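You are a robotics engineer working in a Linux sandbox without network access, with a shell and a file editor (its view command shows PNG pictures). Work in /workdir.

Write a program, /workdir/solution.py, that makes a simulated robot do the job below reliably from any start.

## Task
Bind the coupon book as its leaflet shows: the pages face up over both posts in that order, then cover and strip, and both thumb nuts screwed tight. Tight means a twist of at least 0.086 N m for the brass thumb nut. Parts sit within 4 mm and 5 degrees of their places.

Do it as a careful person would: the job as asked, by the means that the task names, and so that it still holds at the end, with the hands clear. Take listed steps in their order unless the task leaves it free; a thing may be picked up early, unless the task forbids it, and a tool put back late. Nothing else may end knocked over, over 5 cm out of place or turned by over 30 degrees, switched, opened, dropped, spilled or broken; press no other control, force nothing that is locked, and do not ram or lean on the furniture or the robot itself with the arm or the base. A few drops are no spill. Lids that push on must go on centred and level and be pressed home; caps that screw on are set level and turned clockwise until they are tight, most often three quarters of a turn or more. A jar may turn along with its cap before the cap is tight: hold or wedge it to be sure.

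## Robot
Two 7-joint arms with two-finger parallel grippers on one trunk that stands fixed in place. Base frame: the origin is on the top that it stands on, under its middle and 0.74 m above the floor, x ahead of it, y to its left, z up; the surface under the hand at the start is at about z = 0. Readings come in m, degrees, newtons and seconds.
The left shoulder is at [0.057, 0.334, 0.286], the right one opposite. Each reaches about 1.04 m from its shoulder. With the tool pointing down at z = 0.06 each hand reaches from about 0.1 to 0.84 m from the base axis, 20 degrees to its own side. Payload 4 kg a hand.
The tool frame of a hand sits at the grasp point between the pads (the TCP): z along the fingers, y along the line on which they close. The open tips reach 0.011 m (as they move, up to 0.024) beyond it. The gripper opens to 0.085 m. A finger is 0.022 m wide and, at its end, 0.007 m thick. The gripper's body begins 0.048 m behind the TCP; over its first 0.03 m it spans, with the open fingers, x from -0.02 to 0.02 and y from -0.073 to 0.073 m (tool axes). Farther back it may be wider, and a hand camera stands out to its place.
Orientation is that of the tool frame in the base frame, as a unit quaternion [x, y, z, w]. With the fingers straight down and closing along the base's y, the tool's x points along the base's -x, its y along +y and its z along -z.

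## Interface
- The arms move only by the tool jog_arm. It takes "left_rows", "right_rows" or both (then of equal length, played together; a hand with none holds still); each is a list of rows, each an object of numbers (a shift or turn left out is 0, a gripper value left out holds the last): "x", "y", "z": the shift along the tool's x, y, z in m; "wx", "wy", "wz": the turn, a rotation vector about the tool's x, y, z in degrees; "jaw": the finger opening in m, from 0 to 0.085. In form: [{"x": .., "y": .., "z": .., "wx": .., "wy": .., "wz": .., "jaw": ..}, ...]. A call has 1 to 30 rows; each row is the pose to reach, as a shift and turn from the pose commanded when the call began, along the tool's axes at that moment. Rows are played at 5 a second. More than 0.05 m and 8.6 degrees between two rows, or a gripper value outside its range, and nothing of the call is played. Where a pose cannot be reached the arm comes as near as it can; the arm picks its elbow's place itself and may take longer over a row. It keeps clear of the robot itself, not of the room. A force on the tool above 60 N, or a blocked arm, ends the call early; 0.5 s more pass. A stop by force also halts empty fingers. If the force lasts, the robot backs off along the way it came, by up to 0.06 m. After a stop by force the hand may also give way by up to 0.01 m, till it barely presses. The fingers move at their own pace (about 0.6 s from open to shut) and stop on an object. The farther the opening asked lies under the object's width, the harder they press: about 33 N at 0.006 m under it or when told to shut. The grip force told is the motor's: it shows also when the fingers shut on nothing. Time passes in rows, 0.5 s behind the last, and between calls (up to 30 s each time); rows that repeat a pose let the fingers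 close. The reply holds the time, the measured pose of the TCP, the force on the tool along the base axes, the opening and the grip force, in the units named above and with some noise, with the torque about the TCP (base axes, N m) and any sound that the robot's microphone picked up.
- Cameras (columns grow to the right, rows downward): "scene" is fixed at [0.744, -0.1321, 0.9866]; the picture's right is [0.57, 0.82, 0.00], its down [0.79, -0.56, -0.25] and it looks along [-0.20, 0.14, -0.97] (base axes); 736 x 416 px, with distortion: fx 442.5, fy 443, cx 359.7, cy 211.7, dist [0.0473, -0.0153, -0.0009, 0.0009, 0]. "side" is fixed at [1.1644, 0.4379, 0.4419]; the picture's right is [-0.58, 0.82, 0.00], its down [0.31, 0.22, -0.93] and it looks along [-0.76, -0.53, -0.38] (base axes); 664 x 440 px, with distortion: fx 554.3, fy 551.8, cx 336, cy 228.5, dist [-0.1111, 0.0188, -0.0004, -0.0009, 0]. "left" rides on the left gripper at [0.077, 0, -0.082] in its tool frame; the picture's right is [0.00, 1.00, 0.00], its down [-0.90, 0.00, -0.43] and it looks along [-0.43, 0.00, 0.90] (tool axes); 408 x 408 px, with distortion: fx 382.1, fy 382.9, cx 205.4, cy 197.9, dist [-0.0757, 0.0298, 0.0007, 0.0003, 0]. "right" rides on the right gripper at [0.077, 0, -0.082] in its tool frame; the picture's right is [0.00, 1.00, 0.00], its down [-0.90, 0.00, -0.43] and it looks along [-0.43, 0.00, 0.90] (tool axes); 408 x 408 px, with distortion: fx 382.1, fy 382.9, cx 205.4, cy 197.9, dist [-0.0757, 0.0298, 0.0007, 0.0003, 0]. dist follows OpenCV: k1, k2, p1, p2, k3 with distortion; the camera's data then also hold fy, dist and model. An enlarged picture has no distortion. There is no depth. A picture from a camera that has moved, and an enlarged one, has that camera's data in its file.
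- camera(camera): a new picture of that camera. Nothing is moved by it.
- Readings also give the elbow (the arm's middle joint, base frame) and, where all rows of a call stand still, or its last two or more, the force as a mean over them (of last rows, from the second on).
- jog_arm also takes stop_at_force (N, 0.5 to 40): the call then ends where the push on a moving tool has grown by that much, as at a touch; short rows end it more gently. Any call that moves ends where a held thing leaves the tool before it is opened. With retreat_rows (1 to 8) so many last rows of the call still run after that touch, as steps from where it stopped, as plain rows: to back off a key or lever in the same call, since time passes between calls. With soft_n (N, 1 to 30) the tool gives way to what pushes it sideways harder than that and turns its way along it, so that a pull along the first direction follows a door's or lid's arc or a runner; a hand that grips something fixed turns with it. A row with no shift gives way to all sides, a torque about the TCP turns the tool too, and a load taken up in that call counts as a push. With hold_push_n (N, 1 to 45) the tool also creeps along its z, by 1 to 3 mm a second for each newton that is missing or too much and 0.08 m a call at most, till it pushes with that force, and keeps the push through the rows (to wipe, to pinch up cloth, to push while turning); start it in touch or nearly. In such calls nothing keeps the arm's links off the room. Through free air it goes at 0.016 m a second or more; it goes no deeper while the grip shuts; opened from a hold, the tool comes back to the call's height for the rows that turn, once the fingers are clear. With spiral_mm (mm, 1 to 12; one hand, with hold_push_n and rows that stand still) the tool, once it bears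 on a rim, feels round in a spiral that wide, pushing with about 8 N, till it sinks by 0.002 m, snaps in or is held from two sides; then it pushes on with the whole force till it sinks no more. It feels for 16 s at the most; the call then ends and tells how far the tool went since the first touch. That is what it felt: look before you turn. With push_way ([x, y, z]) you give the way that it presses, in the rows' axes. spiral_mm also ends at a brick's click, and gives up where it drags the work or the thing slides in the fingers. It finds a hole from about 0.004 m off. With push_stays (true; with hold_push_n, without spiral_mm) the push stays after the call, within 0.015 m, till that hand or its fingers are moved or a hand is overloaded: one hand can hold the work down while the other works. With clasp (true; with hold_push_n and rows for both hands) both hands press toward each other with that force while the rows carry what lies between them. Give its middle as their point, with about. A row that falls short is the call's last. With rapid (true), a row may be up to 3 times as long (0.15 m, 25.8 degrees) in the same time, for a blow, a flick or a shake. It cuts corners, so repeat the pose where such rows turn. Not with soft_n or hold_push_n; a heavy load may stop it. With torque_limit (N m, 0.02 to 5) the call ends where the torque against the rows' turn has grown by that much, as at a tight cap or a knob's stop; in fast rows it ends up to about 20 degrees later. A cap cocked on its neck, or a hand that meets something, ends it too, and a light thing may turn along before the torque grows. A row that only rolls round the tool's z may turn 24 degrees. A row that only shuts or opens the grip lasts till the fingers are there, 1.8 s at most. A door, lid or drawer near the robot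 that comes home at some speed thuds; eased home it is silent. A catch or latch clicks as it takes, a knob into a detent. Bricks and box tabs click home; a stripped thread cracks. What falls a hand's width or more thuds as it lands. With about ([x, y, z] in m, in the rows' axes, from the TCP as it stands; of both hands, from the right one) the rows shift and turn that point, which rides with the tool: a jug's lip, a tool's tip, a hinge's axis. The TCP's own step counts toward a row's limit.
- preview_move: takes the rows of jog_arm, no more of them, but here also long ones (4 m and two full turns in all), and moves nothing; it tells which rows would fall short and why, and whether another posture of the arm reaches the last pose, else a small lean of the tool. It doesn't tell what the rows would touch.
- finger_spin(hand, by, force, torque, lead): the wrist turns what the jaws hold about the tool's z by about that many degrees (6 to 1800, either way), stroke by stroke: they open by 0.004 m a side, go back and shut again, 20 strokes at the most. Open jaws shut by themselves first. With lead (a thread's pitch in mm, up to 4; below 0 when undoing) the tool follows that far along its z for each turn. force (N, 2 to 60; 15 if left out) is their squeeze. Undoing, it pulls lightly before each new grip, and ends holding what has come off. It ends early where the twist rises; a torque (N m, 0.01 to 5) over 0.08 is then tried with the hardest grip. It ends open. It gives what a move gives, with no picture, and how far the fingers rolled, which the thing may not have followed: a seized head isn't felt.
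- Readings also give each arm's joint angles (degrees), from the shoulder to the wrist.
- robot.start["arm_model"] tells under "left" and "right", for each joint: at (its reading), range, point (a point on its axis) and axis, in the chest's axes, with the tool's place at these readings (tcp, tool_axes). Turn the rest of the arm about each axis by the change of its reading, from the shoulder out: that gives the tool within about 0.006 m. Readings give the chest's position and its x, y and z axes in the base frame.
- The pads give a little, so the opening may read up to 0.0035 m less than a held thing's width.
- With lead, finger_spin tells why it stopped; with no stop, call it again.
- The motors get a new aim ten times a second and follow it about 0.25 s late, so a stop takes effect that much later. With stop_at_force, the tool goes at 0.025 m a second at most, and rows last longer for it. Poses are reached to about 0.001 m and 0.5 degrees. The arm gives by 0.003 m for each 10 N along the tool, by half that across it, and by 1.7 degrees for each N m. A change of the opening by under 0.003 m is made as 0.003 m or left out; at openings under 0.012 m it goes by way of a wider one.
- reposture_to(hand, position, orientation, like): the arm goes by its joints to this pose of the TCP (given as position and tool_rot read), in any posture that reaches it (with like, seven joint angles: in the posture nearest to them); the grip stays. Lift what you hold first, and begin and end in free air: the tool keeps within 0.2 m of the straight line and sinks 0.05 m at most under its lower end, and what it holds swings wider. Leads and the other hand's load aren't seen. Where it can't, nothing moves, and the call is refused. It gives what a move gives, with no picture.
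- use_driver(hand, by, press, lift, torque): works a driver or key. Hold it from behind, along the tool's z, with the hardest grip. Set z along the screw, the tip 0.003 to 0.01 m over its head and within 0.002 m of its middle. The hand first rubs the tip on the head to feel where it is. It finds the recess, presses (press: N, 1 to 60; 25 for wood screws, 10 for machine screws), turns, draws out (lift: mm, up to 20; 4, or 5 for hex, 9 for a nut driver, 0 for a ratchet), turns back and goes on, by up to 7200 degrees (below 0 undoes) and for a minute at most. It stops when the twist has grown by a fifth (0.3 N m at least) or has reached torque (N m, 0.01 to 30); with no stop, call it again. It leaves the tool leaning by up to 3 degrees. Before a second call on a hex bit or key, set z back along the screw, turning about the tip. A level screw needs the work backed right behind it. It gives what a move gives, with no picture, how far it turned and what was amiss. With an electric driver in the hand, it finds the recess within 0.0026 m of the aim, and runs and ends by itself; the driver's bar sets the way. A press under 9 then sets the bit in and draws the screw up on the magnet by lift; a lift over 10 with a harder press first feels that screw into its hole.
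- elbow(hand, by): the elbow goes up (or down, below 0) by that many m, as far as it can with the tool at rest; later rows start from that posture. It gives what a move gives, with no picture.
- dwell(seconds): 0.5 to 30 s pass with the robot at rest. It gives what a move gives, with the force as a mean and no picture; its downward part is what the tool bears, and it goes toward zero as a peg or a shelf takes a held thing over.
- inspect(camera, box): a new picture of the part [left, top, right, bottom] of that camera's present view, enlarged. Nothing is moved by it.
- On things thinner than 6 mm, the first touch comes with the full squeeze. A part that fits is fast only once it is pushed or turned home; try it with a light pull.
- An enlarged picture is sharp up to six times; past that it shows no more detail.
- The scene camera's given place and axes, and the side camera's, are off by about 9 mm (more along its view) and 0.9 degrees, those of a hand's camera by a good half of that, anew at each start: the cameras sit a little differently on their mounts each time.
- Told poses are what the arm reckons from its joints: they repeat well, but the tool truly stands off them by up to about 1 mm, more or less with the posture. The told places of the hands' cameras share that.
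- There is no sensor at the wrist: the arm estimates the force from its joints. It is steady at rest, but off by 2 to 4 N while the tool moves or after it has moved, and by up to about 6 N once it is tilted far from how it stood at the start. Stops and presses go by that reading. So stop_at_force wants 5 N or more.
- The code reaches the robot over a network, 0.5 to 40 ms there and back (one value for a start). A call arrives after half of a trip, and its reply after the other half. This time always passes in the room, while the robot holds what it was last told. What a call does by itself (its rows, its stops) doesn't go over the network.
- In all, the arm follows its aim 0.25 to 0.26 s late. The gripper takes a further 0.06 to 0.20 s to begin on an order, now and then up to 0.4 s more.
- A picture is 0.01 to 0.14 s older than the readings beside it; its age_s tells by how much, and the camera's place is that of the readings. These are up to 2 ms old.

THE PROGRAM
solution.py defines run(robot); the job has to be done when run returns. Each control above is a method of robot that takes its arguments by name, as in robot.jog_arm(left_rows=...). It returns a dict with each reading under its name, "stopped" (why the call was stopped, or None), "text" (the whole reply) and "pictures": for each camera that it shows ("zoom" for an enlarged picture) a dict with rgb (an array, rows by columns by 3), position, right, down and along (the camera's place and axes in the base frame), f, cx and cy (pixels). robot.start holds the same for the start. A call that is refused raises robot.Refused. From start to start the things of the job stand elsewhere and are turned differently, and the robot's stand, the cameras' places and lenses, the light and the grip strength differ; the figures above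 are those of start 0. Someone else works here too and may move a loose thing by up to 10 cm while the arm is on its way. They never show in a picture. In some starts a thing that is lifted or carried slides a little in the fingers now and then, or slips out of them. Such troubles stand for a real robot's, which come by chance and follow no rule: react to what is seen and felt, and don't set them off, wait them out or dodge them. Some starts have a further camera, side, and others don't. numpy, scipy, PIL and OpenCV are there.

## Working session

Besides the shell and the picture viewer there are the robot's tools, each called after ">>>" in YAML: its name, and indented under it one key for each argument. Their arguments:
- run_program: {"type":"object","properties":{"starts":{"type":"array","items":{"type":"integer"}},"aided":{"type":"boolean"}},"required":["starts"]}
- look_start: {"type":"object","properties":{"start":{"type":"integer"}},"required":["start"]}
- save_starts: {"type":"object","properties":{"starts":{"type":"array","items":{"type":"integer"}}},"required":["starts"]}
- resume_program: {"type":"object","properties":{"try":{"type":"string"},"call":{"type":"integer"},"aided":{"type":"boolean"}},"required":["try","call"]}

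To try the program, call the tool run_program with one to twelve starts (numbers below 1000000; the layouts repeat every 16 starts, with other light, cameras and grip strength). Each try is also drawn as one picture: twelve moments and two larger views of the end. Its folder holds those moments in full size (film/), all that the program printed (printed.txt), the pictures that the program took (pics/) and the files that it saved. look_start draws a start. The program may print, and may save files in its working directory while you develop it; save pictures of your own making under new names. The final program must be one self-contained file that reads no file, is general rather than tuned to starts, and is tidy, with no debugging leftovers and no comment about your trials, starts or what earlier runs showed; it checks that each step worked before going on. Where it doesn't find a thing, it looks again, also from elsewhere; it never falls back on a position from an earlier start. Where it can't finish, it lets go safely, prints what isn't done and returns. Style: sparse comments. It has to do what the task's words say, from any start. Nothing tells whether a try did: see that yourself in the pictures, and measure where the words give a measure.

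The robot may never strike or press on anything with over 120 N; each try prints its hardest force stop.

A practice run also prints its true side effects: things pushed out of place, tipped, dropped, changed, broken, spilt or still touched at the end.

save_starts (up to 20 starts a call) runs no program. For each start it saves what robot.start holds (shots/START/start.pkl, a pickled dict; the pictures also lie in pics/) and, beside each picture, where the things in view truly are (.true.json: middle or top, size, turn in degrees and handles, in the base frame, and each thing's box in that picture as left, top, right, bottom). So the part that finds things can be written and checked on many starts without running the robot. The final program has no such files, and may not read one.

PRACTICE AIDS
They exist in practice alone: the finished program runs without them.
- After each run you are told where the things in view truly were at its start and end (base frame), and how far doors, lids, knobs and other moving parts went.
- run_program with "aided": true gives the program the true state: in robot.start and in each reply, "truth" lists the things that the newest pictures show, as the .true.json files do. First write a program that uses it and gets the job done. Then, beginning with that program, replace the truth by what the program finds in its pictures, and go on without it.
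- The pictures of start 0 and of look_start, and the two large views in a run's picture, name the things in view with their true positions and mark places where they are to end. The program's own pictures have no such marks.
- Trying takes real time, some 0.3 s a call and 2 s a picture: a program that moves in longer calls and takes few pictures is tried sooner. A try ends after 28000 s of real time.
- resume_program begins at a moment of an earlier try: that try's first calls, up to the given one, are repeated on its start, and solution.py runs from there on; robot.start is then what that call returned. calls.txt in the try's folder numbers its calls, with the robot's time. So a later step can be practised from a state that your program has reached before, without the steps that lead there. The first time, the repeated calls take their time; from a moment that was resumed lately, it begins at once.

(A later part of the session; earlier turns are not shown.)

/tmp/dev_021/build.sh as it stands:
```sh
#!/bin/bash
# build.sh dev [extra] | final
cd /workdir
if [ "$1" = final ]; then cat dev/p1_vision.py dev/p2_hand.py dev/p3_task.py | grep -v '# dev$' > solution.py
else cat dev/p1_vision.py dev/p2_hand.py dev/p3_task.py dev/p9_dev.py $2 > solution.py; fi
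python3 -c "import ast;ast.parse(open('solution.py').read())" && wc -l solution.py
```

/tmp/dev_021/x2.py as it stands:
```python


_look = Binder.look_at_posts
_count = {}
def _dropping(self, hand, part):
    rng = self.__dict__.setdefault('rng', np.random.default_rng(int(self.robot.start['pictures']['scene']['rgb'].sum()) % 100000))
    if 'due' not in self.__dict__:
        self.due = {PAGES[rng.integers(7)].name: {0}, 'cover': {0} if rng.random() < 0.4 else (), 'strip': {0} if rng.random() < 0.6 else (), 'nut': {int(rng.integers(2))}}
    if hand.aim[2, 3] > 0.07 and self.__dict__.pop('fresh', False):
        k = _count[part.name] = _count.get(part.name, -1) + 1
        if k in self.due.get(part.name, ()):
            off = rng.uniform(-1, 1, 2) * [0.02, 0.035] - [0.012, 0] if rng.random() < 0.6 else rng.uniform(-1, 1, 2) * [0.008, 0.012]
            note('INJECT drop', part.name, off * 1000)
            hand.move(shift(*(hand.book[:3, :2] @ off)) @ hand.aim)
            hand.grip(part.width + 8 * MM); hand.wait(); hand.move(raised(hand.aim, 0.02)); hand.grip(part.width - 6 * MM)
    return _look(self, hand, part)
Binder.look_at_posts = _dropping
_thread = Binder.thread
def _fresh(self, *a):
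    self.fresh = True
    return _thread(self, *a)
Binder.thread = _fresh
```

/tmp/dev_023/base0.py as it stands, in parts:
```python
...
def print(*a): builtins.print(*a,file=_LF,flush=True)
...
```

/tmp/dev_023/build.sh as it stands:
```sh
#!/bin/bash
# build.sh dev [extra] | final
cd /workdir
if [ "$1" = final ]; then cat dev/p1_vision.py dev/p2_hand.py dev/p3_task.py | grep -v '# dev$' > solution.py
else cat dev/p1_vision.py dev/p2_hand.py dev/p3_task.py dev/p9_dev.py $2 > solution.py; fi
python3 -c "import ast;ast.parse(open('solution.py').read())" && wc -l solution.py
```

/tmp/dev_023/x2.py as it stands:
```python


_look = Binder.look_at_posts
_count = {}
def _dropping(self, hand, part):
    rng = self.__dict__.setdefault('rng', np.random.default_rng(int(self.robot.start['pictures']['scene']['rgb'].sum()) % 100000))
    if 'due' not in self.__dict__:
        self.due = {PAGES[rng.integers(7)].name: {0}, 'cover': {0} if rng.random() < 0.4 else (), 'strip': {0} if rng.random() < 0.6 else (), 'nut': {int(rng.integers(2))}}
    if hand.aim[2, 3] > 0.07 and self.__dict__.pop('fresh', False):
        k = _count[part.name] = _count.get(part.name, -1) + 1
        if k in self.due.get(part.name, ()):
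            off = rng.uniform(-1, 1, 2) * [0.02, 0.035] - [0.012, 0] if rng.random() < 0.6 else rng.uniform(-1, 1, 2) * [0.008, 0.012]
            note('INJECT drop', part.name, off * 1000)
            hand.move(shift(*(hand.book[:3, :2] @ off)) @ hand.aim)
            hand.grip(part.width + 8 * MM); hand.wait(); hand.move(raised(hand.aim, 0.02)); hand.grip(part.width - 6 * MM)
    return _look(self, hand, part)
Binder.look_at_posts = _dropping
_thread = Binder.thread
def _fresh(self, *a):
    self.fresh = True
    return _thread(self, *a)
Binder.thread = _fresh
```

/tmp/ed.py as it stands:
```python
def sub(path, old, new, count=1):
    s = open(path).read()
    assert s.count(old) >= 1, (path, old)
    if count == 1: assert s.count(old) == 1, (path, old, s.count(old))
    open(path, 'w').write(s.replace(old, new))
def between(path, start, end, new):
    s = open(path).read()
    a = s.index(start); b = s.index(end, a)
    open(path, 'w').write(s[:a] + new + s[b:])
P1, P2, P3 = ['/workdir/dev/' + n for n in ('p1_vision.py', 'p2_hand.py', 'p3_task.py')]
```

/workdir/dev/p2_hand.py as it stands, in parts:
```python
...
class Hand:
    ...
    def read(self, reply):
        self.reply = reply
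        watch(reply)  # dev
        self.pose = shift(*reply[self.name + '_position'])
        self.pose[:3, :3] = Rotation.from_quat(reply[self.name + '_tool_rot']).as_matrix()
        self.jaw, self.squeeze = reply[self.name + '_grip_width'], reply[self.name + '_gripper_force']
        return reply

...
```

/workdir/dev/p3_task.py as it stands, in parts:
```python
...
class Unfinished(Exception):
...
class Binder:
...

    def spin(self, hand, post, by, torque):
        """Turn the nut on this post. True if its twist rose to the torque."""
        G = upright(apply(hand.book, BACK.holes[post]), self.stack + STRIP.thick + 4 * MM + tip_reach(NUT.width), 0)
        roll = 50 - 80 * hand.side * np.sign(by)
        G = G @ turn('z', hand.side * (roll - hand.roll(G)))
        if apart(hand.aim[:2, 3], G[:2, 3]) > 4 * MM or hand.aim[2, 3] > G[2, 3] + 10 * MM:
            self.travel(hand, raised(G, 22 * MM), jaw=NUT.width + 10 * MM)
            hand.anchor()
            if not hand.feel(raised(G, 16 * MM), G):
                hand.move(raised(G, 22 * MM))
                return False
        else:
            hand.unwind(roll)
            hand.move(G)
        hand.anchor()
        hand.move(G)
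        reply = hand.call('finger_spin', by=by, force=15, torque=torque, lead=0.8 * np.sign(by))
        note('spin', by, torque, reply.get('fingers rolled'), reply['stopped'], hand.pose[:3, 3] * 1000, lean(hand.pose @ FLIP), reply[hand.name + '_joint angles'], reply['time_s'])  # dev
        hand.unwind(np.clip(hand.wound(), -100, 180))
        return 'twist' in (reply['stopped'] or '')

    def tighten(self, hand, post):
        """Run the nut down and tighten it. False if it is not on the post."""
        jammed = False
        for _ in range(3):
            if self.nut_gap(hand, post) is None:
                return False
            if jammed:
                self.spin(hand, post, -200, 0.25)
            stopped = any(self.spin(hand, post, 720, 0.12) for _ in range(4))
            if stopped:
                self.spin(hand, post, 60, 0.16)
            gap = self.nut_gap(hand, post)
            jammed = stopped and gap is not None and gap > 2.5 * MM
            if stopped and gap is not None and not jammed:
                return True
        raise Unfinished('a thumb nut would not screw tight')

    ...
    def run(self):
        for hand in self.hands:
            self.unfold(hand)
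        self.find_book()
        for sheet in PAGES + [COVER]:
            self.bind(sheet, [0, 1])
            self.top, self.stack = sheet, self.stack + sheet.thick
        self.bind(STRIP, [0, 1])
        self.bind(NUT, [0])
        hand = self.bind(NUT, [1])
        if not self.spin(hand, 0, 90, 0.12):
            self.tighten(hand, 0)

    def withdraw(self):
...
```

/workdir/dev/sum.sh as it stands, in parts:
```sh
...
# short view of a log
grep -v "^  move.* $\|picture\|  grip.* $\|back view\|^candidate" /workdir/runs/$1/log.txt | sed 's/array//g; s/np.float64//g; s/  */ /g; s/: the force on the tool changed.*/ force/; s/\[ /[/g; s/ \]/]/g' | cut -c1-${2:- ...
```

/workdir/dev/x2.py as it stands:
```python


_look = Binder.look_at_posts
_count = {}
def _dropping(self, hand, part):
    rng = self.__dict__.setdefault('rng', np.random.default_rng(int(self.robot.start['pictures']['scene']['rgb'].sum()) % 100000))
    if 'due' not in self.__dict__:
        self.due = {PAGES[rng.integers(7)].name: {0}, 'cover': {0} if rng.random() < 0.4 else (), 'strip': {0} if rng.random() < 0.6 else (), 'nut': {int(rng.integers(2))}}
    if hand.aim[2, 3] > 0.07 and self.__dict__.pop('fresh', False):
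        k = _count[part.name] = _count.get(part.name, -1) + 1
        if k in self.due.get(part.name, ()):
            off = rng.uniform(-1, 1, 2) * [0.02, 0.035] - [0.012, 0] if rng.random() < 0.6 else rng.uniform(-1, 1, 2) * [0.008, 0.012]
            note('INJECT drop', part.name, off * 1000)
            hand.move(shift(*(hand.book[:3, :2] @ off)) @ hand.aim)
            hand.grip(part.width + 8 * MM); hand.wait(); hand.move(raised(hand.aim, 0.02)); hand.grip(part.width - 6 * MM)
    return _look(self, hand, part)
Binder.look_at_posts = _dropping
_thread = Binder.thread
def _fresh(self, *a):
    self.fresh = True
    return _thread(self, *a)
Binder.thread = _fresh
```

>>> run_program:
  starts: [7,61]
  aided: true

```text
start 7: the program ran to its end; ended at 1435 s after 667 calls; force stops 0; side effects: none; picture: runs/025_start7/film.png
truly, at the start (base frame, m): purple coupon page middle [0.328, 0.009, 0.019], turned 133.0 degrees; blue coupon page middle [0.69, -0.116, 0.019], turned 138.0 degrees; teal coupon page middle [0.379, 0.195, 0.019], turned 137.0 degrees; green coupon page middle [0.505, -0.167, 0.019], turned 132.0 degrees; yellow coupon page middle [0.446, 0.127, 0.019], turned 132.0 degrees; orange coupon page middle [0.572, -0.234, 0.019], turned 137.0 degrees; red coupon page middle [0.26, 0.077, 0.019], turned 138.0 degrees; cream heart cover middle [0.62, -0.052, 0.02], turned 137.0 degrees; walnut binding strip middle [0.528, 0.085, 0.013], turned 83.0 degrees; brass thumb nut middle [0.762, -0.12, 0.015], turned -37.0 degrees; brass thumb nut middle [0.573, -0.019, 0.015], turned 95.0 degrees; coupon book back middle [0.453, -0.042, 0.027], turned 135.0 degrees; coupon book board middle [0.474, -0.021, 0.009], turned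 135.0 degrees; coupon book leaflet middle [0.26, -0.226, 0.133], turned 133.0 degrees
truly, at the end (base frame, m): purple coupon page middle [0.456, -0.04, 0.013], turned 134.0 degrees; blue coupon page middle [0.456, -0.04, 0.015], turned 135.0 degrees; teal coupon page middle [0.455, -0.04, 0.017], turned 134.0 degrees; green coupon page middle [0.456, -0.04, 0.019], turned 134.0 degrees; yellow coupon page middle [0.456, -0.041, 0.021], turned 134.0 degrees; orange coupon page middle [0.456, -0.041, 0.023], turned 134.0 degrees; red coupon page middle [0.455, -0.04, 0.025], turned 134.0 degrees; cream heart cover middle [0.453, -0.043, 0.027], turned 134.0 degrees; walnut binding strip middle [0.41, -0.086, 0.033], turned 134.0 degrees; brass thumb nut middle [0.397, -0.071, 0.043], turned 4.0 degrees; brass thumb nut middle [0.424, -0.098, 0.043], turned 78.0 degrees; coupon book leaflet middle [0.26, -0.226, 0.133], turned 133.0 degrees
que 0.2 rolled 60.0 None moment [0.1, 0.11, -0.07] | [([0.409, -0.086, 0.033], 134.0, {'tilt': 0, 'foot_top_z': [0.029, 0.037]}), ([0.396, -0.072, 0.043], 4.0, {'tilt': 0, 'foot_top_z': [0.037, 0.049]}), ([0.423, -0.099, 0.043], 80.0, {'tilt': 0, 'foot_top_z': [0.037, 0.049]})]
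    ment: [0.1, 0.11, -0.07] / right_grip_width: 0.0223 / right_gripper_force: 0.1 / right_joint angles: [-3.4, 51.1, -58.3, 107.4, -125.8, -54.5, 21.9] / right_elbow: [0.3829, -0.358, 0.555] / chest position: [-0.0001, 0.0, 0.2855] / chest axes: [[1.0, 0.0, 0.0], [0.0, 1.0, 0.0], [0.0, 0.0, 1.0]] / fingers rolled: 60.0 / strokes: 1
post 1 by 60 torque 0.2 rolled 60.0 None moment [-0.01, 0.3, 0.08] | [([0.41, -0.085, 0.033], 134.0, {'tilt': 0, 'foot_top_z': [0.029, 0.037]}), ([0.396, -0.071, 0.043], 4.0, {'tilt': 0, 'foot_top_z': [0.037, 0.049]}), ([0.423, -0.098, 0.043], 79.0, {'tilt': 0, 'foot_top_z': [0.037, 0.049]})]
    oment: [-0.01, 0.3, 0.08] / right_grip_width: 0.0223 / right_gripper_force: 0.0 / right_joint angles: [-2.7, 50.8, -57.5, 106.9, -126.6, -54.6, 22.5] / right_elbow: [0.382, -0.354, 0.556] / chest position: [-0.0001, 0.0, 0.2855] / chest axes: [[1.0, 0.0, 0.0], [0.0, 1.0, 0.0], [0.0, 0.0, 1.0]] / fingers rolled: 60.0 / strokes: 1
post 1 by 60 torque 0.25 rolled 60.0 None moment [0.15, 0.1, 0.0] | [([0.41, -0.085, 0.033], 134.0, {'tilt': 0, 'foot_top_z': [0.029, 0.037]}), ([0.396, -0.071, 0.043], 4.0, {'tilt': 0, 'foot_top_z': [0.037, 0.049]}), ([0.423, -0.098, 0.043], 79.0, {'tilt': 0, 'foot_top_z': [0.037, 0.049]})]
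    moment: [0.15, 0.1, 0.0] / right_grip_width: 0.0236 / right_gripper_force: 0.1 / right_joint angles: [-3.6, 51.7, -58.8, 107.3, -124.9, -54.9, 21.0] / right_elbow: [0.3859, -0.359, 0.551] / chest position: [-0.0001, 0.0, 0.2855] / chest axes: [[1.0, 0.0, 0.0], [0.0, 1.0, 0.0], [0.0, 0.0, 1.0]] / fingers rolled: 60.0 / strokes: 1
post 1 by 60 torque 0.3 rolled 60.0 None moment [0.24, 0.05, 0.03] | [([0.41, -0.086, 0.033], 134.0, {'tilt': 0, 'foot_top_z': [0.029, 0.037]}), ([0.397, -0.071, 0.043], 4.0, {'tilt': 0, 'foot_top_z': [0.037, 0.049]}), ([0.424, -0.098, 0.043], 78.0, {'tilt': 0, 'foot_top_z': [0.037, 0.049]})]
    nt: [0.24, 0.05, 0.03] / right_grip_width: 0.0223 / right_gripper_force: 0.0 / right_joint angles: [-3.8, 52.0, -59.7, 107.1, -124.5, -55.9, 21.0] / right_elbow: [0.3869, -0.3599, 0.5492] / chest position: [-0.0001, 0.0, 0.2855] / chest axes: [[1.0, 0.0, 0.0], [0.0, 1.0, 0.0], [0.0, 0.0, 1.0]] / fingers rolled: 60.0 / strokes: 1

start 61: the program ran to its end; ended at 1242 s after 523 calls; force stops 0; side effects: none; picture: runs/025_start61/film.png
truly, at the start (base frame, m): purple coupon page middle [0.504, 0.167, 0.019], turned 43.0 degrees; blue coupon page middle [0.379, -0.195, 0.019], turned 48.0 degrees; teal coupon page middle [0.69, 0.116, 0.019], turned 47.0 degrees; green coupon page middle [0.328, -0.01, 0.019], turned 42.0 degrees; yellow coupon page middle [0.622, 0.049, 0.019], turned 42.0 degrees; orange coupon page middle [0.261, -0.077, 0.019], turned 47.0 degrees; red coupon page middle [0.572, 0.235, 0.019], turned 48.0 degrees; cream heart cover middle [0.443, -0.125, 0.02], turned 47.0 degrees; walnut binding strip middle [0.515, -0.065, 0.013], turned -123.0 degrees; brass thumb nut middle [0.294,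 -0.231, 0.015], turned 116.0 degrees; brass thumb nut middle [0.578, -0.081, 0.015], turned 41.0 degrees; coupon book leaflet middle [0.275, 0.237, 0.133], turned 40.0 degrees; coupon book board middle [0.474, 0.021, 0.009], turned 45.0 degrees; coupon book back middle [0.453, 0.042, 0.027], turned 45.0 degrees
truly, at the end (base frame, m): purple coupon page middle [0.455, 0.04, 0.013], turned 44.0 degrees; blue coupon page middle [0.456, 0.04, 0.015], turned 45.0 degrees; teal coupon page middle [0.455, 0.04, 0.017], turned 45.0 degrees; green coupon page middle [0.456, 0.04, 0.019], turned 44.0 degrees; yellow coupon page middle [0.456, 0.04, 0.021], turned 45.0 degrees; orange coupon page middle [0.455, 0.04, 0.023], turned 44.0 degrees; red coupon page middle [0.455, 0.04, 0.025], turned 45.0 degrees; cream heart cover middle [0.453, 0.043, 0.027], turned 44.0 degrees; walnut binding strip middle [0.41, 0.085, 0.033], turned -136.0 degrees; brass thumb nut middle [0.424, 0.098, 0.043], turned 5.0 degrees; brass thumb nut middle [0.397, 0.072, 0.043], turned -69.0 degrees; coupon book leaflet middle [0.275, 0.237, 0.133], turned 40.0 degrees
ue 0.2 rolled 60.0 None moment [-0.15, 0.11, 0.14] | [([0.41, 0.086, 0.033], -136.0, {'tilt': 0, 'foot_top_z': [0.029, 0.037]}), ([0.424, 0.099, 0.043], 5.0, {'tilt': 0, 'foot_top_z': [0.037, 0.049]}), ([0.397, 0.072, 0.043], -66.0, {'tilt': 0, 'foot_top_z': [0.037, 0.049]})]
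    nt: [-0.15, 0.11, 0.14] / right_grip_width: 0.0229 / right_gripper_force: 0.0 / right_joint angles: [21.3, 57.8, -54.8, 87.1, -128.9, -62.6, 31.8] / right_elbow: [0.3919, -0.2091, 0.515] / chest position: [-0.0, -0.0002, 0.2856] / chest axes: [[1.0, 0.0, 0.0], [0.0, 1.0, 0.0], [0.0, 0.0, 1.0]] / fingers rolled: 60.0 / strokes: 1
post 1 by 60 torque 0.2 rolled 60.0 None moment [-0.14, 0.05, -0.03] | [([0.41, 0.086, 0.033], -136.0, {'tilt': 0, 'foot_top_z': [0.029, 0.037]}), ([0.424, 0.099, 0.043], 5.0, {'tilt': 0, 'foot_top_z': [0.037, 0.049]}), ([0.397, 0.072, 0.043], -67.0, {'tilt': 0, 'foot_top_z': [0.037, 0.049]})]
    nt: [-0.14, 0.05, -0.03] / right_grip_width: 0.0229 / right_gripper_force: 0.0 / right_joint angles: [20.2, 59.4, -58.3, 87.3, -125.6, -64.7, 29.6] / right_elbow: [0.4001, -0.214, 0.505] / chest position: [-0.0, -0.0002, 0.2856] / chest axes: [[1.0, 0.0, 0.0], [0.0, 1.0, 0.0], [0.0, 0.0, 1.0]] / fingers rolled: 60.0 / strokes: 1
post 1 by 60 torque 0.25 rolled 60.0 None moment [-0.2, 0.34, 0.06] | [([0.41, 0.085, 0.033], -136.0, {'tilt': 0, 'foot_top_z': [0.029, 0.037]}), ([0.424, 0.098, 0.043], 5.0, {'tilt': 0, 'foot_top_z': [0.037, 0.049]}), ([0.397, 0.072, 0.043], -68.0, {'tilt': 0, 'foot_top_z': [0.037, 0.049]})]
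    ent: [-0.2, 0.34, 0.06] / right_grip_width: 0.0229 / right_gripper_force: 0.2 / right_joint angles: [19.5, 59.8, -59.1, 87.4, -125.3, -65.0, 29.8] / right_elbow: [0.403, -0.2169, 0.5019] / chest position: [-0.0, -0.0002, 0.2856] / chest axes: [[1.0, 0.0, 0.0], [0.0, 1.0, 0.0], [0.0, 0.0, 1.0]] / fingers rolled: 60.0 / strokes: 1
post 1 by 60 torque 0.3 rolled 60.0 None moment [-0.2, -0.13, 0.01] | [([0.41, 0.085, 0.033], -136.0, {'tilt': 0, 'foot_top_z': [0.029, 0.037]}), ([0.424, 0.098, 0.043], 5.0, {'tilt': 0, 'foot_top_z': [0.037, 0.049]}), ([0.397, 0.072, 0.043], -69.0, {'tilt': 0, 'foot_top_z': [0.037, 0.049]})]
    t: [-0.2, -0.13, 0.01] / right_grip_width: 0.0229 / right_gripper_force: 0.0 / right_joint angles: [20.5, 59.1, -57.4, 87.0, -126.6, -64.4, 30.5] / right_elbow: [0.3993, -0.2129, 0.5069] / chest position: [-0.0, -0.0002, 0.2856] / chest axes: [[1.0, 0.0, 0.0], [0.0, 1.0, 0.0], [0.0, 0.0, 1.0]] / fingers rolled: 60.0 / strokes: 1
```

```bash
cd /workdir; for r in runs/025_start7 runs/025_start61; do echo $r; python3 - $r <<'EOF'
import sys,re
for l in open(sys.argv[1]+'/printed.txt'):
    if l.startswith('post'):
        head,t=l.split('|'); t=eval(t)
        print(head.split('moment')[0][:110].ljust(110), [(x[0][2],x[1]) for x in t])
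EOF
done
```

```text
runs/025_start7
post 0 by 720 torque 0.12 rolled 720.0 None                                                                    [(0.033, 135.0), (0.046, 23.0), (0.015, 94.0)]
post 0 by 720 torque 0.12 rolled 720.0 None                                                                    [(0.033, 135.0), (0.044, 21.0), (0.015, 95.0)]
post 0 by 720 torque 0.12 rolled 708.0 the twist at the wrist rose to the torque asked for                     [(0.033, 135.0), (0.043, 18.0), (0.015, 95.0)]
post 0 by 60 torque 0.16 rolled 60.0 None                                                                      [(0.033, 134.0), (0.043, 12.0), (0.015, 95.0)]
post 1 by 720 torque 0.12 rolled 720.0 None                                                                    [(0.033, 135.0), (0.043, 12.0), (0.046, 96.0)]
post 1 by 720 torque 0.12 rolled 720.0 None                                                                    [(0.033, 135.0), (0.043, 12.0), (0.044, 95.0)]
post 1 by 720 torque 0.12 rolled 720.0 None                                                                    [(0.033, 135.0), (0.043, 12.0), (0.043, 95.0)]
post 1 by 720 torque 0.12 rolled 3.0 the twist at the wrist rose to the torque asked for                       [(0.033, 135.0), (0.043, 12.0), (0.043, 87.0)]
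post 1 by 60 torque 0.16 rolled 60.0 None                                                                      [(0.033, 134.0), (0.043, 12.0), (0.043, 85.0)]
post 0 by 90 torque 0.12 rolled 90.0 None                                                                      [(0.033, 134.0), (0.043, 8.0), (0.043, 85.0)]
post 0 by 720 torque 0.12 rolled 2.0 the twist at the wrist rose to the torque asked for                       [(0.033, 135.0), (0.043, 9.0), (0.043, 85.0)]
post 0 by 60 torque 0.16 rolled 60.0 None                                                                      [(0.033, 134.0), (0.043, 7.0), (0.043, 85.0)]
post 0 by 60 torque 0.09 rolled 2.0 the twist at the wrist rose to the torque asked for                        [(0.033, 135.0), (0.043, 8.0), (0.043, 85.0)]
post 0 by 60 torque 0.12 rolled 2.0 the twist at the wrist rose to the torque asked for                        [(0.033, 135.0), (0.043, 7.0), (0.043, 85.0)]
post 0 by 60 torque 0.16 rolled 60.0 None                                                                      [(0.033, 134.0), (0.043, 6.0), (0.043, 85.0)]
post 0 by 60 torque 0.16 rolled 60.0 None                                                                      [(0.033, 134.0), (0.043, 5.0), (0.043, 85.0)]
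post 0 by 60 torque 0.2 rolled 60.0 None                                                                       [(0.033, 134.0), (0.043, 4.0), (0.043, 85.0)]
post 0 by 60 torque 0.2 rolled 60.0 None                                                                       [(0.033, 134.0), (0.043, 4.0), (0.043, 85.0)]
post 1 by 60 torque 0.09 rolled 2.0 the twist at the wrist rose to the torque asked for                        [(0.033, 135.0), (0.043, 4.0), (0.043, 85.0)]
post 1 by 60 torque 0.12 rolled 2.0 the twist at the wrist rose to the torque asked for                        [(0.033, 135.0), (0.043, 4.0), (0.043, 84.0)]
post 1 by 60 torque 0.16 rolled 60.0 None                                                                      [(0.033, 134.0), (0.043, 3.0), (0.043, 81.0)]
post 1 by 60 torque 0.16 rolled 60.0 None                                                                      [(0.033, 134.0), (0.043, 4.0), (0.043, 80.0)]
post 1 by 60 torque 0.2 rolled 60.0 None                                                                       [(0.033, 134.0), (0.043, 4.0), (0.043, 80.0)]
post 1 by 60 torque 0.2 rolled 60.0 None                                                                       [(0.033, 134.0), (0.043, 4.0), (0.043, 79.0)]
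post 1 by 60 torque 0.25 rolled 60.0 None                                                                      [(0.033, 134.0), (0.043, 4.0), (0.043, 79.0)]
post 1 by 60 torque 0.3 rolled 60.0 None                                                                       [(0.033, 134.0), (0.043, 4.0), (0.043, 78.0)]
runs/025_start61
post 0 by 720 torque 0.12 rolled 720.0 None                                                                    [(0.033, -135.0), (0.046, 23.0), (0.015, 41.0)]
post 0 by 720 torque 0.12 rolled 720.0 None                                                                    [(0.033, -135.0), (0.044, 22.0), (0.015, 41.0)]
post 0 by 720 torque 0.12 rolled 688.0 the twist at the wrist rose to the torque asked for                     [(0.033, -134.0), (0.043, 21.0), (0.015, 41.0)]
post 0 by 60 torque 0.16 rolled 2.0 the twist at the wrist rose to the torque asked for                        [(0.033, -135.0), (0.043, 13.0), (0.015, 41.0)]
post 1 by 720 torque 0.12 rolled 720.0 None                                                                    [(0.033, -135.0), (0.043, 13.0), (0.046, -44.0)]
post 1 by 720 torque 0.12 rolled 720.0 None                                                                    [(0.033, -135.0), (0.043, 13.0), (0.044, -43.0)]
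post 1 by 720 torque 0.12 rolled 680.0 the twist at the wrist rose to the torque asked for                     [(0.033, -135.0), (0.043, 14.0), (0.043, -47.0)]
post 1 by 60 torque 0.16 rolled 60.0 None                                                                      [(0.033, -135.0), (0.043, 13.0), (0.043, -59.0)]
post 0 by 90 torque 0.12 rolled 2.0 the twist at the wrist rose to the torque asked for                        [(0.033, -135.0), (0.043, 11.0), (0.043, -58.0)]
post 0 by 60 torque 0.09 rolled 2.0 the twist at the wrist rose to the torque asked for                        [(0.033, -135.0), (0.043, 12.0), (0.043, -58.0)]
post 0 by 60 torque 0.12 rolled 12.0 the twist at the wrist rose to the torque asked for                       [(0.033, -135.0), (0.043, 9.0), (0.043, -58.0)]
post 0 by 60 torque 0.16 rolled 11.0 the twist at the wrist rose to the torque asked for                       [(0.033, -135.0), (0.043, 7.0), (0.043, -58.0)]
post 0 by 60 torque 0.16 rolled 12.0 the twist at the wrist rose to the torque asked for                       [(0.033, -135.0), (0.043, 7.0), (0.043, -59.0)]
post 0 by 60 torque 0.2 rolled 60.0 None                                                                       [(0.033, -136.0), (0.043, 5.0), (0.043, -59.0)]
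post 0 by 60 torque 0.2 rolled 60.0 None                                                                       [(0.033, -135.0), (0.043, 5.0), (0.043, -59.0)]
post 1 by 60 torque 0.09 rolled 1.0 the twist at the wrist rose to the torque asked for                        [(0.033, -135.0), (0.043, 5.0), (0.043, -59.0)]
post 1 by 60 torque 0.12 rolled 37.0 the twist at the wrist rose to the torque asked for                       [(0.033, -135.0), (0.043, 5.0), (0.043, -60.0)]
post 1 by 60 torque 0.16 rolled 60.0 None                                                                      [(0.033, -136.0), (0.043, 5.0), (0.043, -63.0)]
post 1 by 60 torque 0.16 rolled 60.0 None                                                                      [(0.033, -136.0), (0.043, 5.0), (0.043, -65.0)]
post 1 by 60 torque 0.2 rolled 60.0 None                                                                       [(0.033, -136.0), (0.043, 5.0), (0.043, -66.0)]
post 1 by 60 torque 0.2 rolled 60.0 None                                                                       [(0.033, -136.0), (0.043, 5.0), (0.043, -67.0)]
post 1 by 60 torque 0.25 rolled 60.0 None                                                                      [(0.033, -136.0), (0.043, 5.0), (0.043, -68.0)]
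post 1 by 60 torque 0.3 rolled 60.0 None                                                                       [(0.033, -136.0), (0.043, 5.0), (0.043, -69.0)]
```

```bash
cd /workdir; cat > /tmp/e4.py <<'EOF'
exec(open('/tmp/ed.py').read())
sub(P3, 'def spin(self, hand, post, by, torque):', 'def spin(self, hand, post, by, torque, force=40):')
sub(P3, 'by=by, force=15, torque=torque', 'by=by, force=force, torque=torque')
sub(P3, 'self.spin(hand, post, 720, 0.12) for', 'self.spin(hand, post, 720, 0.12, force=15) for')
sub(P3, 'self.spin(hand, post, 60, 0.16)', 'self.spin(hand, post, 60, 0.15)')
sub(P3, '''        if not self.spin(hand, 0, 90, 0.12):
            self.tighten(hand, 0)
''', '''        # The second nut may have taken some load off the first.
        if not (self.spin(hand, 0, 60, 0.12) or self.tighten(hand, 0)):
            raise Unfinished('the first thumb nut could not be confirmed tight')
''')
EOF
python3 /tmp/e4.py; dev/build.sh dev dev/x2.py
```

```text
1522 solution.py
```

>>> run_program:
  starts: [7,64,66,67,69,70]

```text
start 7: the program ran to its end; ended at 1347 s after 625 calls; force stops 0; side effects: none; picture: runs/026_start7/film.png
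truly, at the start (base frame, m): purple coupon page middle [0.328, 0.009, 0.019], turned 133.0 degrees; blue coupon page middle [0.69, -0.116, 0.019], turned 138.0 degrees; teal coupon page middle [0.379, 0.195, 0.019], turned 137.0 degrees; green coupon page middle [0.505, -0.167, 0.019], turned 132.0 degrees; yellow coupon page middle [0.446, 0.127, 0.019], turned 132.0 degrees; orange coupon page middle [0.572, -0.234, 0.019], turned 137.0 degrees; red coupon page middle [0.26, 0.077, 0.019], turned 138.0 degrees; cream heart cover middle [0.62, -0.052, 0.02], turned 137.0 degrees; walnut binding strip middle [0.528, 0.085, 0.013], turned 83.0 degrees; brass thumb nut middle [0.762, -0.12, 0.015], turned -37.0 degrees; brass thumb nut middle [0.573, -0.019, 0.015], turned 95.0 degrees; coupon book back middle [0.453, -0.042, 0.027], turned 135.0 degrees; coupon book board middle [0.474, -0.021, 0.009], turned 135.0 degrees; coupon book leaflet middle [0.26, -0.226, 0.133], turned 133.0 degrees
truly, at the end (base frame, m): purple coupon page middle [0.455, -0.039, 0.013], turned 135.0 degrees; blue coupon page middle [0.456, -0.039, 0.015], turned 135.0 degrees; teal coupon page middle [0.456, -0.039, 0.017], turned 135.0 degrees; green coupon page middle [0.456, -0.039, 0.019], turned 135.0 degrees; yellow coupon page middle [0.455, -0.039, 0.021], turned 135.0 degrees; orange coupon page middle [0.456, -0.04, 0.023], turned 134.0 degrees; red coupon page middle [0.456, -0.039, 0.025], turned 134.0 degrees; cream heart cover middle [0.453, -0.042, 0.027], turned 135.0 degrees; walnut binding strip middle [0.41, -0.084, 0.033], turned 134.0 degrees; brass thumb nut middle [0.397, -0.071, 0.043], turned 80.0 degrees; brass thumb nut middle [0.424, -0.098, 0.043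], turned 80.0 degrees; coupon book leaflet middle [0.258, -0.221, 0.133], turned 133.0 degrees

start 64: the program ran to its end; ended at 1275 s after 569 calls; force stops 0; side effects: none; picture: runs/026_start64/film.png
truly, at the start (base frame, m): purple coupon page middle [0.504, 0.167, 0.019], turned 43.0 degrees; blue coupon page middle [0.379, -0.195, 0.019], turned 48.0 degrees; teal coupon page middle [0.69, 0.116, 0.019], turned 47.0 degrees; green coupon page middle [0.328, -0.01, 0.019], turned 42.0 degrees; yellow coupon page middle [0.622, 0.049, 0.019], turned 42.0 degrees; orange coupon page middle [0.261, -0.077, 0.019], turned 47.0 degrees; red coupon page middle [0.572, 0.235, 0.019], turned 48.0 degrees; cream heart cover middle [0.443, -0.125, 0.02], turned 47.0 degrees; walnut binding strip middle [0.553, -0.109, 0.013], turned -66.0 degrees; brass thumb nut middle [0.488, -0.071, 0.015], turned 95.0 degrees; brass thumb nut middle [0.533, -0.013, 0.015], turned -31.0 degrees; coupon book leaflet middle [0.284, 0.242, 0.133], turned 47.0 degrees; coupon book board middle [0.474, 0.021, 0.009], turned 45.0 degrees; coupon book back middle [0.453, 0.042, 0.027], turned 45.0 degrees
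truly, at the end (base frame, m): purple coupon page middle [0.456, 0.039, 0.013], turned 45.0 degrees; blue coupon page middle [0.456, 0.039, 0.015], turned 45.0 degrees; teal coupon page middle [0.456, 0.039, 0.017], turned 45.0 degrees; green coupon page middle [0.456, 0.039, 0.019], turned 45.0 degrees; yellow coupon page middle [0.456, 0.039, 0.021], turned 45.0 degrees; orange coupon page middle [0.456, 0.039, 0.023], turned 45.0 degrees; red coupon page middle [0.456, 0.04, 0.025], turned 45.0 degrees; cream heart cover middle [0.454, 0.043, 0.027], turned 46.0 degrees; walnut binding strip middle [0.411, 0.085, 0.033], turned -135.0 degrees; brass thumb nut middle [0.397, 0.071, 0.043], turned 125.0 degrees; brass thumb nut middle [0.424, 0.098, 0.043], turned -130.0 degrees; coupon book leaflet middle [0.288, 0.233, 0.133], turned 47.0 degrees

start 66: the program ran to its end; ended at 143 s after 61 calls; force stops 0; side effects: none; picture: runs/026_start66/film.png
truly, at the start (base frame, m): purple coupon page middle [0.389, 0.225, 0.019], turned 88.0 degrees; blue coupon page middle [0.555, -0.12, 0.019], turned 93.0 degrees; teal coupon page middle [0.556, 0.32, 0.019], turned 92.0 degrees; green coupon page middle [0.388, -0.025, 0.019], turned 87.0 degrees; yellow coupon page middle [0.556, 0.225, 0.019], turned 87.0 degrees; orange coupon page middle [0.388, -0.12, 0.019], turned 92.0 degrees; red coupon page middle [0.389, 0.32, 0.019], turned 93.0 degrees; cream heart cover middle [0.552, -0.025, 0.02], turned 92.0 degrees; walnut binding strip middle [0.628, 0.089, 0.013], turned 73.0 degrees; brass thumb nut middle [0.543, 0.127, 0.015], turned -4.0 degrees; brass thumb nut middle [0.564, 0.41, 0.015], turned 165.0 degrees; coupon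 book leaflet middle [0.176, 0.037, 0.133], turned 95.0 degrees; coupon book back middle [0.44, 0.1, 0.027], turned 90.0 degrees; coupon book board middle [0.47, 0.1, 0.009], turned 90.0 degrees
truly, at the end (base frame, m): purple coupon page middle [0.389, 0.225, 0.019], turned 88.0 degrees; blue coupon page middle [0.555, -0.12, 0.019], turned 93.0 degrees; teal coupon page middle [0.556, 0.32, 0.019], turned 92.0 degrees; green coupon page middle [0.388, -0.025, 0.019], turned 87.0 degrees; yellow coupon page middle [0.556, 0.225, 0.019], turned 87.0 degrees; orange coupon page middle [0.388, -0.12, 0.019], turned 92.0 degrees; red coupon page middle [0.389, 0.32, 0.019], turned 93.0 degrees; cream heart cover middle [0.552, -0.025, 0.02], turned 92.0 degrees; walnut binding strip middle [0.628, 0.089, 0.013], turned 73.0 degrees; brass thumb nut middle [0.543, 0.127, 0.015], turned -4.0 degrees; brass thumb nut middle [0.564, 0.41, 0.015], turned 165.0 degrees
Not done: the back with its posts was not found

start 67: the program ran to its end; ended at 1244 s after 579 calls; force stops 0; side effects: none; picture: runs/026_start67/film.png
truly, at the start (base frame, m): purple coupon page middle [0.389, 0.225, 0.019], turned 88.0 degrees; blue coupon page middle [0.555, -0.12, 0.019], turned 93.0 degrees; teal coupon page middle [0.556, 0.32, 0.019], turned 92.0 degrees; green coupon page middle [0.388, -0.025, 0.019], turned 87.0 degrees; yellow coupon page middle [0.556, 0.225, 0.019], turned 87.0 degrees; orange coupon page middle [0.388, -0.12, 0.019], turned 92.0 degrees; red coupon page middle [0.389, 0.32, 0.019], turned 93.0 degrees; cream heart cover middle [0.552, -0.025, 0.02], turned 92.0 degrees; walnut binding strip middle [0.583, 0.083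, 0.013], turned 164.0 degrees; brass thumb nut middle [0.623, 0.035, 0.015], turned 10.0 degrees; brass thumb nut middle [0.557, 0.165, 0.015], turned 35.0 degrees; coupon book leaflet middle [0.174, 0.023, 0.133], turned 96.0 degrees; coupon book back middle [0.44, 0.1, 0.027], turned 90.0 degrees; coupon book board middle [0.47, 0.1, 0.009], turned 90.0 degrees
truly, at the end (base frame, m): purple coupon page middle [0.444, 0.1, 0.013], turned 90.0 degrees; blue coupon page middle [0.443, 0.102, 0.015], turned 92.0 degrees; teal coupon page middle [0.443, 0.1, 0.017], turned 90.0 degrees; green coupon page middle [0.443, 0.101, 0.019], turned 90.0 degrees; yellow coupon page middle [0.443, 0.1, 0.021], turned 90.0 degrees; orange coupon page middle [0.443, 0.101, 0.023], turned 90.0 degrees; red coupon page middle [0.443, 0.101, 0.025], turned 91.0 degrees; cream heart cover middle [0.44, 0.101, 0.027], turned 90.0 degrees; walnut binding strip middle [0.38, 0.101, 0.033], turned 90.0 degrees; brass thumb nut middle [0.38, 0.081, 0.043], turned 84.0 degrees; brass thumb nut middle [0.38, 0.119, 0.043], turned 51.0 degrees

start 69: the program ran to its end; ended at 1190 s after 527 calls; force stops 0; side effects: none; picture: runs/026_start69/film.png
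truly, at the start (base frame, m): purple coupon page middle [0.504, 0.167, 0.019], turned 43.0 degrees; blue coupon page middle [0.379, -0.195, 0.019], turned 48.0 degrees; teal coupon page middle [0.69, 0.116, 0.019], turned 47.0 degrees; green coupon page middle [0.328, -0.01, 0.019], turned 42.0 degrees; yellow coupon page middle [0.622, 0.049, 0.019], turned 42.0 degrees; orange coupon page middle [0.261, -0.077, 0.019], turned 47.0 degrees; red coupon page middle [0.572, 0.235, 0.019], turned 48.0 degrees; cream heart cover middle [0.443, -0.125, 0.02], turned 47.0 degrees; walnut binding strip middle [0.601, -0.104, 0.008], turned 48.0 degrees; brass thumb nut middle [0.383, -0.281, 0.015], turned -104.0 degrees; brass thumb nut middle [0.462, -0.068, 0.015], turned 109.0 degrees; coupon book leaflet middle [0.269, 0.238, 0.133], turned 48.0 degrees; coupon book board middle [0.474, 0.021, 0.009], turned 45.0 degrees; coupon book back middle [0.453, 0.042, 0.027], turned 45.0 degrees
truly, at the end (base frame, m): purple coupon page middle [0.455, 0.039, 0.013], turned 45.0 degrees; blue coupon page middle [0.456, 0.04, 0.015], turned 45.0 degrees; teal coupon page middle [0.455, 0.04, 0.017], turned 45.0 degrees; green coupon page middle [0.456, 0.04, 0.019], turned 46.0 degrees; yellow coupon page middle [0.455, 0.04, 0.021], turned 45.0 degrees; orange coupon page middle [0.455, 0.039, 0.023], turned 45.0 degrees; red coupon page middle [0.456, 0.04, 0.025], turned 46.0 degrees; cream heart cover middle [0.453, 0.042, 0.027], turned 45.0 degrees; walnut binding strip middle [0.41, 0.084, 0.033], turned -135.0 degrees; brass thumb nut middle [0.424, 0.098, 0.043], turned 157.0 degrees; brass thumb nut middle [0.397, 0.071, 0.043], turned 6.0 degrees; coupon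 book leaflet middle [0.269, 0.238, 0.133], turned 48.0 degrees

start 70: the program ran to its end; ended at 1302 s after 590 calls; force stops 0; side effects: none; picture: runs/026_start70/film.png
truly, at the start (base frame, m): purple coupon page middle [0.504, 0.167, 0.019], turned 43.0 degrees; blue coupon page middle [0.379, -0.195, 0.019], turned 48.0 degrees; teal coupon page middle [0.69, 0.116, 0.019], turned 47.0 degrees; green coupon page middle [0.328, -0.01, 0.019], turned 42.0 degrees; yellow coupon page middle [0.622, 0.049, 0.019], turned 42.0 degrees; orange coupon page middle [0.261, -0.077, 0.019], turned 47.0 degrees; red coupon page middle [0.572, 0.235, 0.019], turned 48.0 degrees; cream heart cover middle [0.443, -0.125, 0.02], turned 47.0 degrees; walnut binding strip middle [0.511, -0.05, 0.013], turned -121.0 degrees; brass thumb nut middle [0.581, 0.0, 0.015], turned -134.0 degrees; brass thumb nut middle [0.547, -0.132, 0.015], turned -14.0 degrees; coupon book board middle [0.474, 0.021, 0.009], turned 45.0 degrees; coupon book back middle [0.453, 0.042, 0.027], turned 45.0 degrees; coupon book leaflet middle [0.238, 0.19, 0.133], turned 44.0 degrees
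truly, at the end (base frame, m): purple coupon page middle [0.455, 0.04, 0.013], turned 45.0 degrees; blue coupon page middle [0.455, 0.041, 0.015], turned 45.0 degrees; teal coupon page middle [0.455, 0.041, 0.017], turned 45.0 degrees; green coupon page middle [0.455, 0.041, 0.019], turned 45.0 degrees; yellow coupon page middle [0.455, 0.041, 0.021], turned 45.0 degrees; orange coupon page middle [0.455, 0.041, 0.023], turned 45.0 degrees; red coupon page middle [0.455, 0.041, 0.025], turned 45.0 degrees; cream heart cover middle [0.453, 0.044, 0.027], turned 45.0 degrees; walnut binding strip middle [0.41, 0.086, 0.033], turned -135.0 degrees; brass thumb nut middle [0.424, 0.099, 0.043], turned 108.0 degrees; brass thumb nut middle [0.397, 0.072, 0.043], turned 173.0 degrees; coupon book leaflet middle [0.238, 0.19, 0.133], turned 44.0 degrees
```

```bash
cd /workdir; grep WATCH runs/026*/log.txt; sed 's/array//g; s/np.float64//g; s/  */ /g; s/\[ /[/g' runs/026_start66/log.txt | cut -c1-190 | head -90; python3 dev/t_arm.py 026
```

```text
runs/026_start64/log.txt:WATCH 918.2 hardest press of base, trunk or arm so far: 62 N
runs/026_start64/log.txt:WATCH 920.3 hardest press of base, trunk or arm so far: 66 N
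runs/026_start7/log.txt:WATCH 761.9 hardest press of base, trunk or arm so far: 31 N
 move left [390.2 378.7 380. ] miss [-0. -0.5 0.3] [-0. -0. -0.11] F [0.8, 1.0, -0.7] jaw 0.085 0.0 q [110. -40. 66. 92. 37. 104. 140.] 2.0 
 move left [360. 470. 380.] miss [-0.19 -0.07 -0.4 ] [-0.27 0.19 0.28] F [2.7, -0.6, 0.9] jaw 0.085 0.1 q [-74. 6. -54. 90. -176. -87. 0.] 17.0 
 move right [373.4 46.8 380. ] miss [0.1 -0.4 -0. ] [-0. -0. -0.] F [-0.6, 0.3, -0.4] jaw 0.085 0.0 q [52. 25. 4. 61. -2. 94. 131.] 18.5 
 move right [360. -470. 380.] miss [-0.06 0.13 0.1 ] [-0. -0. 0.19] F [0.9, 1.1, -0.1] jaw 0.085 0.1 q [-71. 5. -50. 90. -176. -87. 1.] 30.8 
 picture 1
 move right [464. 116. 200.] miss [1.4 0.39 -0.2 ] [-0. 0. -0.34] F [-0.9, 1.5, 2.2] jaw 0.085 0.1 q [28. 53. -50. 58. -142. -84. -70.] 42.3 
 move right [434. 116. 140.] miss [1.1 0.09 -0.2 ] [0.11 0.11 -0.34] F [0.7, 1.6, 1.6] jaw 0.085 0.1 q [27. 55. -51. 69. -139. -74. -76.] 43.8 
 picture 2
back view [436.36 101.64 15.15] 0.776
 move right [436.36 101.64 110. ] miss [-0.43 1.23 -0.2 ] [-0. 0. -0.07] F [-0.9, 2.5, 0.1] jaw 0.085 0.1 q [21. 62. -64. 73. -125. -76. -4.] 48.6 
 picture 3
back view [437.07 96.85 15.25] 0.824
 move right [436.36 101.64 110. ] miss [0.02 -1.05 0. ] [-0.16 -0.01 -0.27] F [1.1, 1.6, -0.5] jaw 0.085 0.1 q [33. 50. -31. 74. -154. -63. -147.] 55.0 
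 picture 4
back view [441.34 103.68 15.42] 0.824
 move right [446.54 61.68 110. ] miss [0.46 0.48 -0.6 ] [-0.11 0.11 -0.02] F [-0.4, 2.9, 1.1] jaw 0.085 0.1 q [20. 54. -51. 79. -137. -67. -76.] 59.5 
 picture 5
back view [436.07 101.95 15.33] 0.871
 move right [428.36 101.6 70. ] miss [1.04 -0.4 -0.3 ] [-0.23 0.11 -0.14] F [-0.3, 1.3, 0.3] jaw 0.085 0.0 q [26. 58. -48. 77. -135. -65. -80.] 62.7 
 picture 6
back view [436.23 101.94 15.42] 0.804
mount right [-2.25 1.16 6.11] [0.03 0.05 0.24] [439.79 99.81 10.5 ] -179.927 0.771
 move right [428.36 101.6 85. ] miss [0.94 0.5 0.3 ] [-0.11 0.11 -0.14] F [-0.1, 0.8, -2.9] jaw 0.085 0.1 q [26. 57. -49. 76. -136. -66. -79.] 65.4 
 move right [360. -470. 380.] miss [0.02 0.63 0. ] [0.23 -0.04 -0.04] F [0.9, 2.6, -0.4] jaw 0.085 0.1 q [-84. 9. -68. 89. -172. -87. -4.] 71.6 
 move left [469.79 99.85 200. ] miss [1.81 -0.84 -0.5 ] [-0. 0.11 0.27] F [1.5, 0.6, 2.9] jaw 0.085 0.0 q [-3. 38. -54. 90. -147. -69. -58.] 75.7 
 move left [439.79 99.81 140. ] miss [2.21 0.02 0.19] [-0.11 0.23 0.16] F [2.0, -0.5, 1.3] jaw 0.085 0.1 q [-1. 40. -51. 100. -144. -58. -64.] 77.4 
 picture 7
back view [437.3 97.93 25.28] 0.806
 move left [437.3 97.93 110. ] miss [-0.38 -2.3 -0.31] [0.16 0.01 0.42] F [0.5, 1.9, 1.6] jaw 0.085 0.0 q [-7. 52. -67. 102. -126. -65. 1.] 82.5 
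 picture 8
back view None 0.55
 move left [437.3 97.93 110. ] miss [0.76 2.1 0.08] [-0.38 0.28 0.22] F [3.1, -2.6, 2.1] jaw 0.085 0.0 q [13. 35. -28. 103. -158. -47. -132.] 89.4 
 picture 9
back view [440.24 96.41 25.25] 0.819
 move left [446.99 57.85 110. ] miss [2.21 -0.17 -0.01] [0.34 0.23 -0.01] F [-0.1, 2.1, 1.8] jaw 0.085 0.1 q [6. 45. -49. 96. -140. -58. -68.] 94.2 
 picture 10
back view [437.17 97.98 25.07] 0.86
 move left [429.3 97.99 70. ] miss [2.1 -0.02 -0.41] [0.34 0.23 0.1 ] F [2.1, 0.9, 3.5] jaw 0.085 0.1 q [3. 45. -46. 106. -136. -49. -71.] 97.6 
 picture 11
back view None 0.55
 move left [429.3 97.99 85. ] miss [2.7 -1.03 0.48] [0.23 0.34 0.1 ] F [0.5, 1.1, 1.0] jaw 0.085 0.1 q [2. 44. -48. 105. -138. -50. -70.] 104.7 
 move left [360. 470. 380.] miss [-0.2 -0.61 0.4 ] [-0.04 0.23 0.04] F [0.3, -1.3, 1.2] jaw 0.085 0.0 q [-82. 8. -64. 89. -173. -87. -2.] 111.4 
 move right [447.84 -100.86 200. ] miss [0.44 0.28 -0.5 ] [0.01 -0.11 -0.16] F [0.2, 0.8, 1.7] jaw 0.085 0.1 q [-5. 38. -58. 94. -146. -68. -55.] 115.4 
 move right [418. -104. 140.] miss [0.69 0.17 -0.3 ] [0.01 -0.11 -0.16] F [1.7, 1.9, 1.6] jaw 0.085 0.2 q [-3. 40. -56. 104. -142. -58. -62.] 116.9 
 picture 12
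back view None 0.55
 move right [418. -104. 110.] miss [-0.65 0.75 0.1 ] [0.17 0.16 0.03] F [0.1, 1.2, -0.2] jaw 0.085 0.0 q [-9. 53. -71. 106. -124. -65. 4.] 121.3 
 picture 13
back view None 0.55
 move right [418. -104. 110.] miss [0.58 -0.56 -0.6 ] [-0.16 -0.02 0.1 ] F [2.0, -0.5, 1.7] jaw 0.085 0.1 q [10. 34. -32. 106. -155. -46. -129.] 128.0 
 picture 14
back view None 0.55
 move right [432.13 -142.74 110. ] miss [0.18 -0.02 -0.6 ] [-0.11 -0.01 0.07] F [-0.6, 1.5, 1.0] jaw 0.085 0.1 q [-8. 42. -54. 107. -138. -53. -60.] 132.6 
 picture 15
back view None 0.55
 move right [410.04 -104.84 70. ] miss [0.85 0.15 -0.4 ] [-0.11 -0.12 -0.04] F [-0.5, -0.1, 1.5] jaw 0.085 0.1 q [1. 45. -49. 109. -134. -48. -69.] 135.6 
 picture 16
back view None 0.55
 move right [410.04 -104.84 85. ] miss [0.67 -0.07 -0.2 ] [-0.12 0.11 -0.04] F [-0.6, 2.8, -0.4] jaw 0.085 0.0 q [0. 43. -50. 109. -136. -50. -68.] 137.6 
 move right [360. -470. 380.] miss [0.15 0.69 -0.6 ] [0.25 0.07 -0.04] F [-0.1, 3.3, 0.8] jaw 0.085 0.1 q [-86. 10. -71. 89. -171. -87. -5.] 142.8 
026_start64 0
     [ 47.  55. 243. 306. 308. 299.] left 555.33 -38.89  26.38 [  48.   82.  -38.   55.  -89. -102.   40.] 933.8
     [174. 182. 185. 187. 149.  86.] left 539.56 263.56  30.18 [ -22.   57.  -52.   97. -126.  -54.   -9.] 376.5
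     [148. 169. 226. 214. 138.  73.] left 298.5   22.5   32.64 [  19.   48.  -48.  116. -125.  -42.  -55.] 256.7
026_start66 2
     [103. 278. 474. 486. 395. 320.] left 390.2 378.7 380.  [110. -40.  66.  92.  37. 104. 140.] 2.0
     [181. 242. 300. 286. 210. 146.] right  410.04 -104.84   70.   [   1.   45.  -49.  109. -134.  -48.  -69.] 135.6
     [181. 242. 300. 286. 210. 146.] right  410.04 -104.84   70.   [   1.   45.  -49.  109. -134.  -48.  -69.] 135.6
026_start67 3
     [106. 185. 361. 359. 282. 229.] left 505.94 -26.52  30.91 [  18.   60.  -42.   77. -138.  -59.  -70.] 442.9
     [166. 225. 246. 204. 128.  63.] right  345.76 -121.29   30.43 [   5.   45.  -46.  123. -123.  -37.  -89.] 363.6
     [167. 227. 247. 207. 129.  62.] right  345.78 -121.29   33.2  [   4.   45.  -46.  123. -124.  -38.  -89.] 364.4
026_start69 5
     [111. 111. 205. 306. 301. 251.] left 653.76 150.17  30.62 [  -3.   68.  -50.   63. -130.  -69.   -2.] 212.1
     [167. 176. 192. 195. 159.  97.] left 539.46 263.43  30.44 [ -22.   57.  -52.   97. -126.  -54.  -10.] 368.1
     [140. 163. 231. 218. 138.  71.] left 298.76  22.68  33.79 [  19.   49.  -50.  116. -125.  -44.  -55.] 246.9
026_start7 7
     [ 52.  64. 248. 303. 293. 278.] right 498.86  64.45  26.38 [  54.   80.  -33.   56.  -98. -103.   36.] 761.9
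     [100.  97. 157. 216. 189. 124.] right 422.38 -98.66  65.86 [ -10.   75.  -88.  107. -104.  -84.   67.] 1224.4
     [411. 418. 299. 213. 137.  72.] left 230.36  43.53  34.1  [  35.   38.  -34.  127. -133.  -28. -153.] 398.2
026_start70 6
     [ 93.  94. 213. 330. 321. 271.] left 523.93 -42.16  31.77 [  12.   71.  -65.   71. -117.  -74.   60.] 941.0
     [332. 332. 170.  72.  72. 151.] right  285.72 -216.38   26.44 [  38.   74.  -44.  111. -123.  -97.  -24.] 1006.4
     [174. 187. 188. 188. 132.  68.] left 475.66 199.51  29.97 [ -15.   53.  -51.  107. -124.  -49.  -19.] 111.6
```

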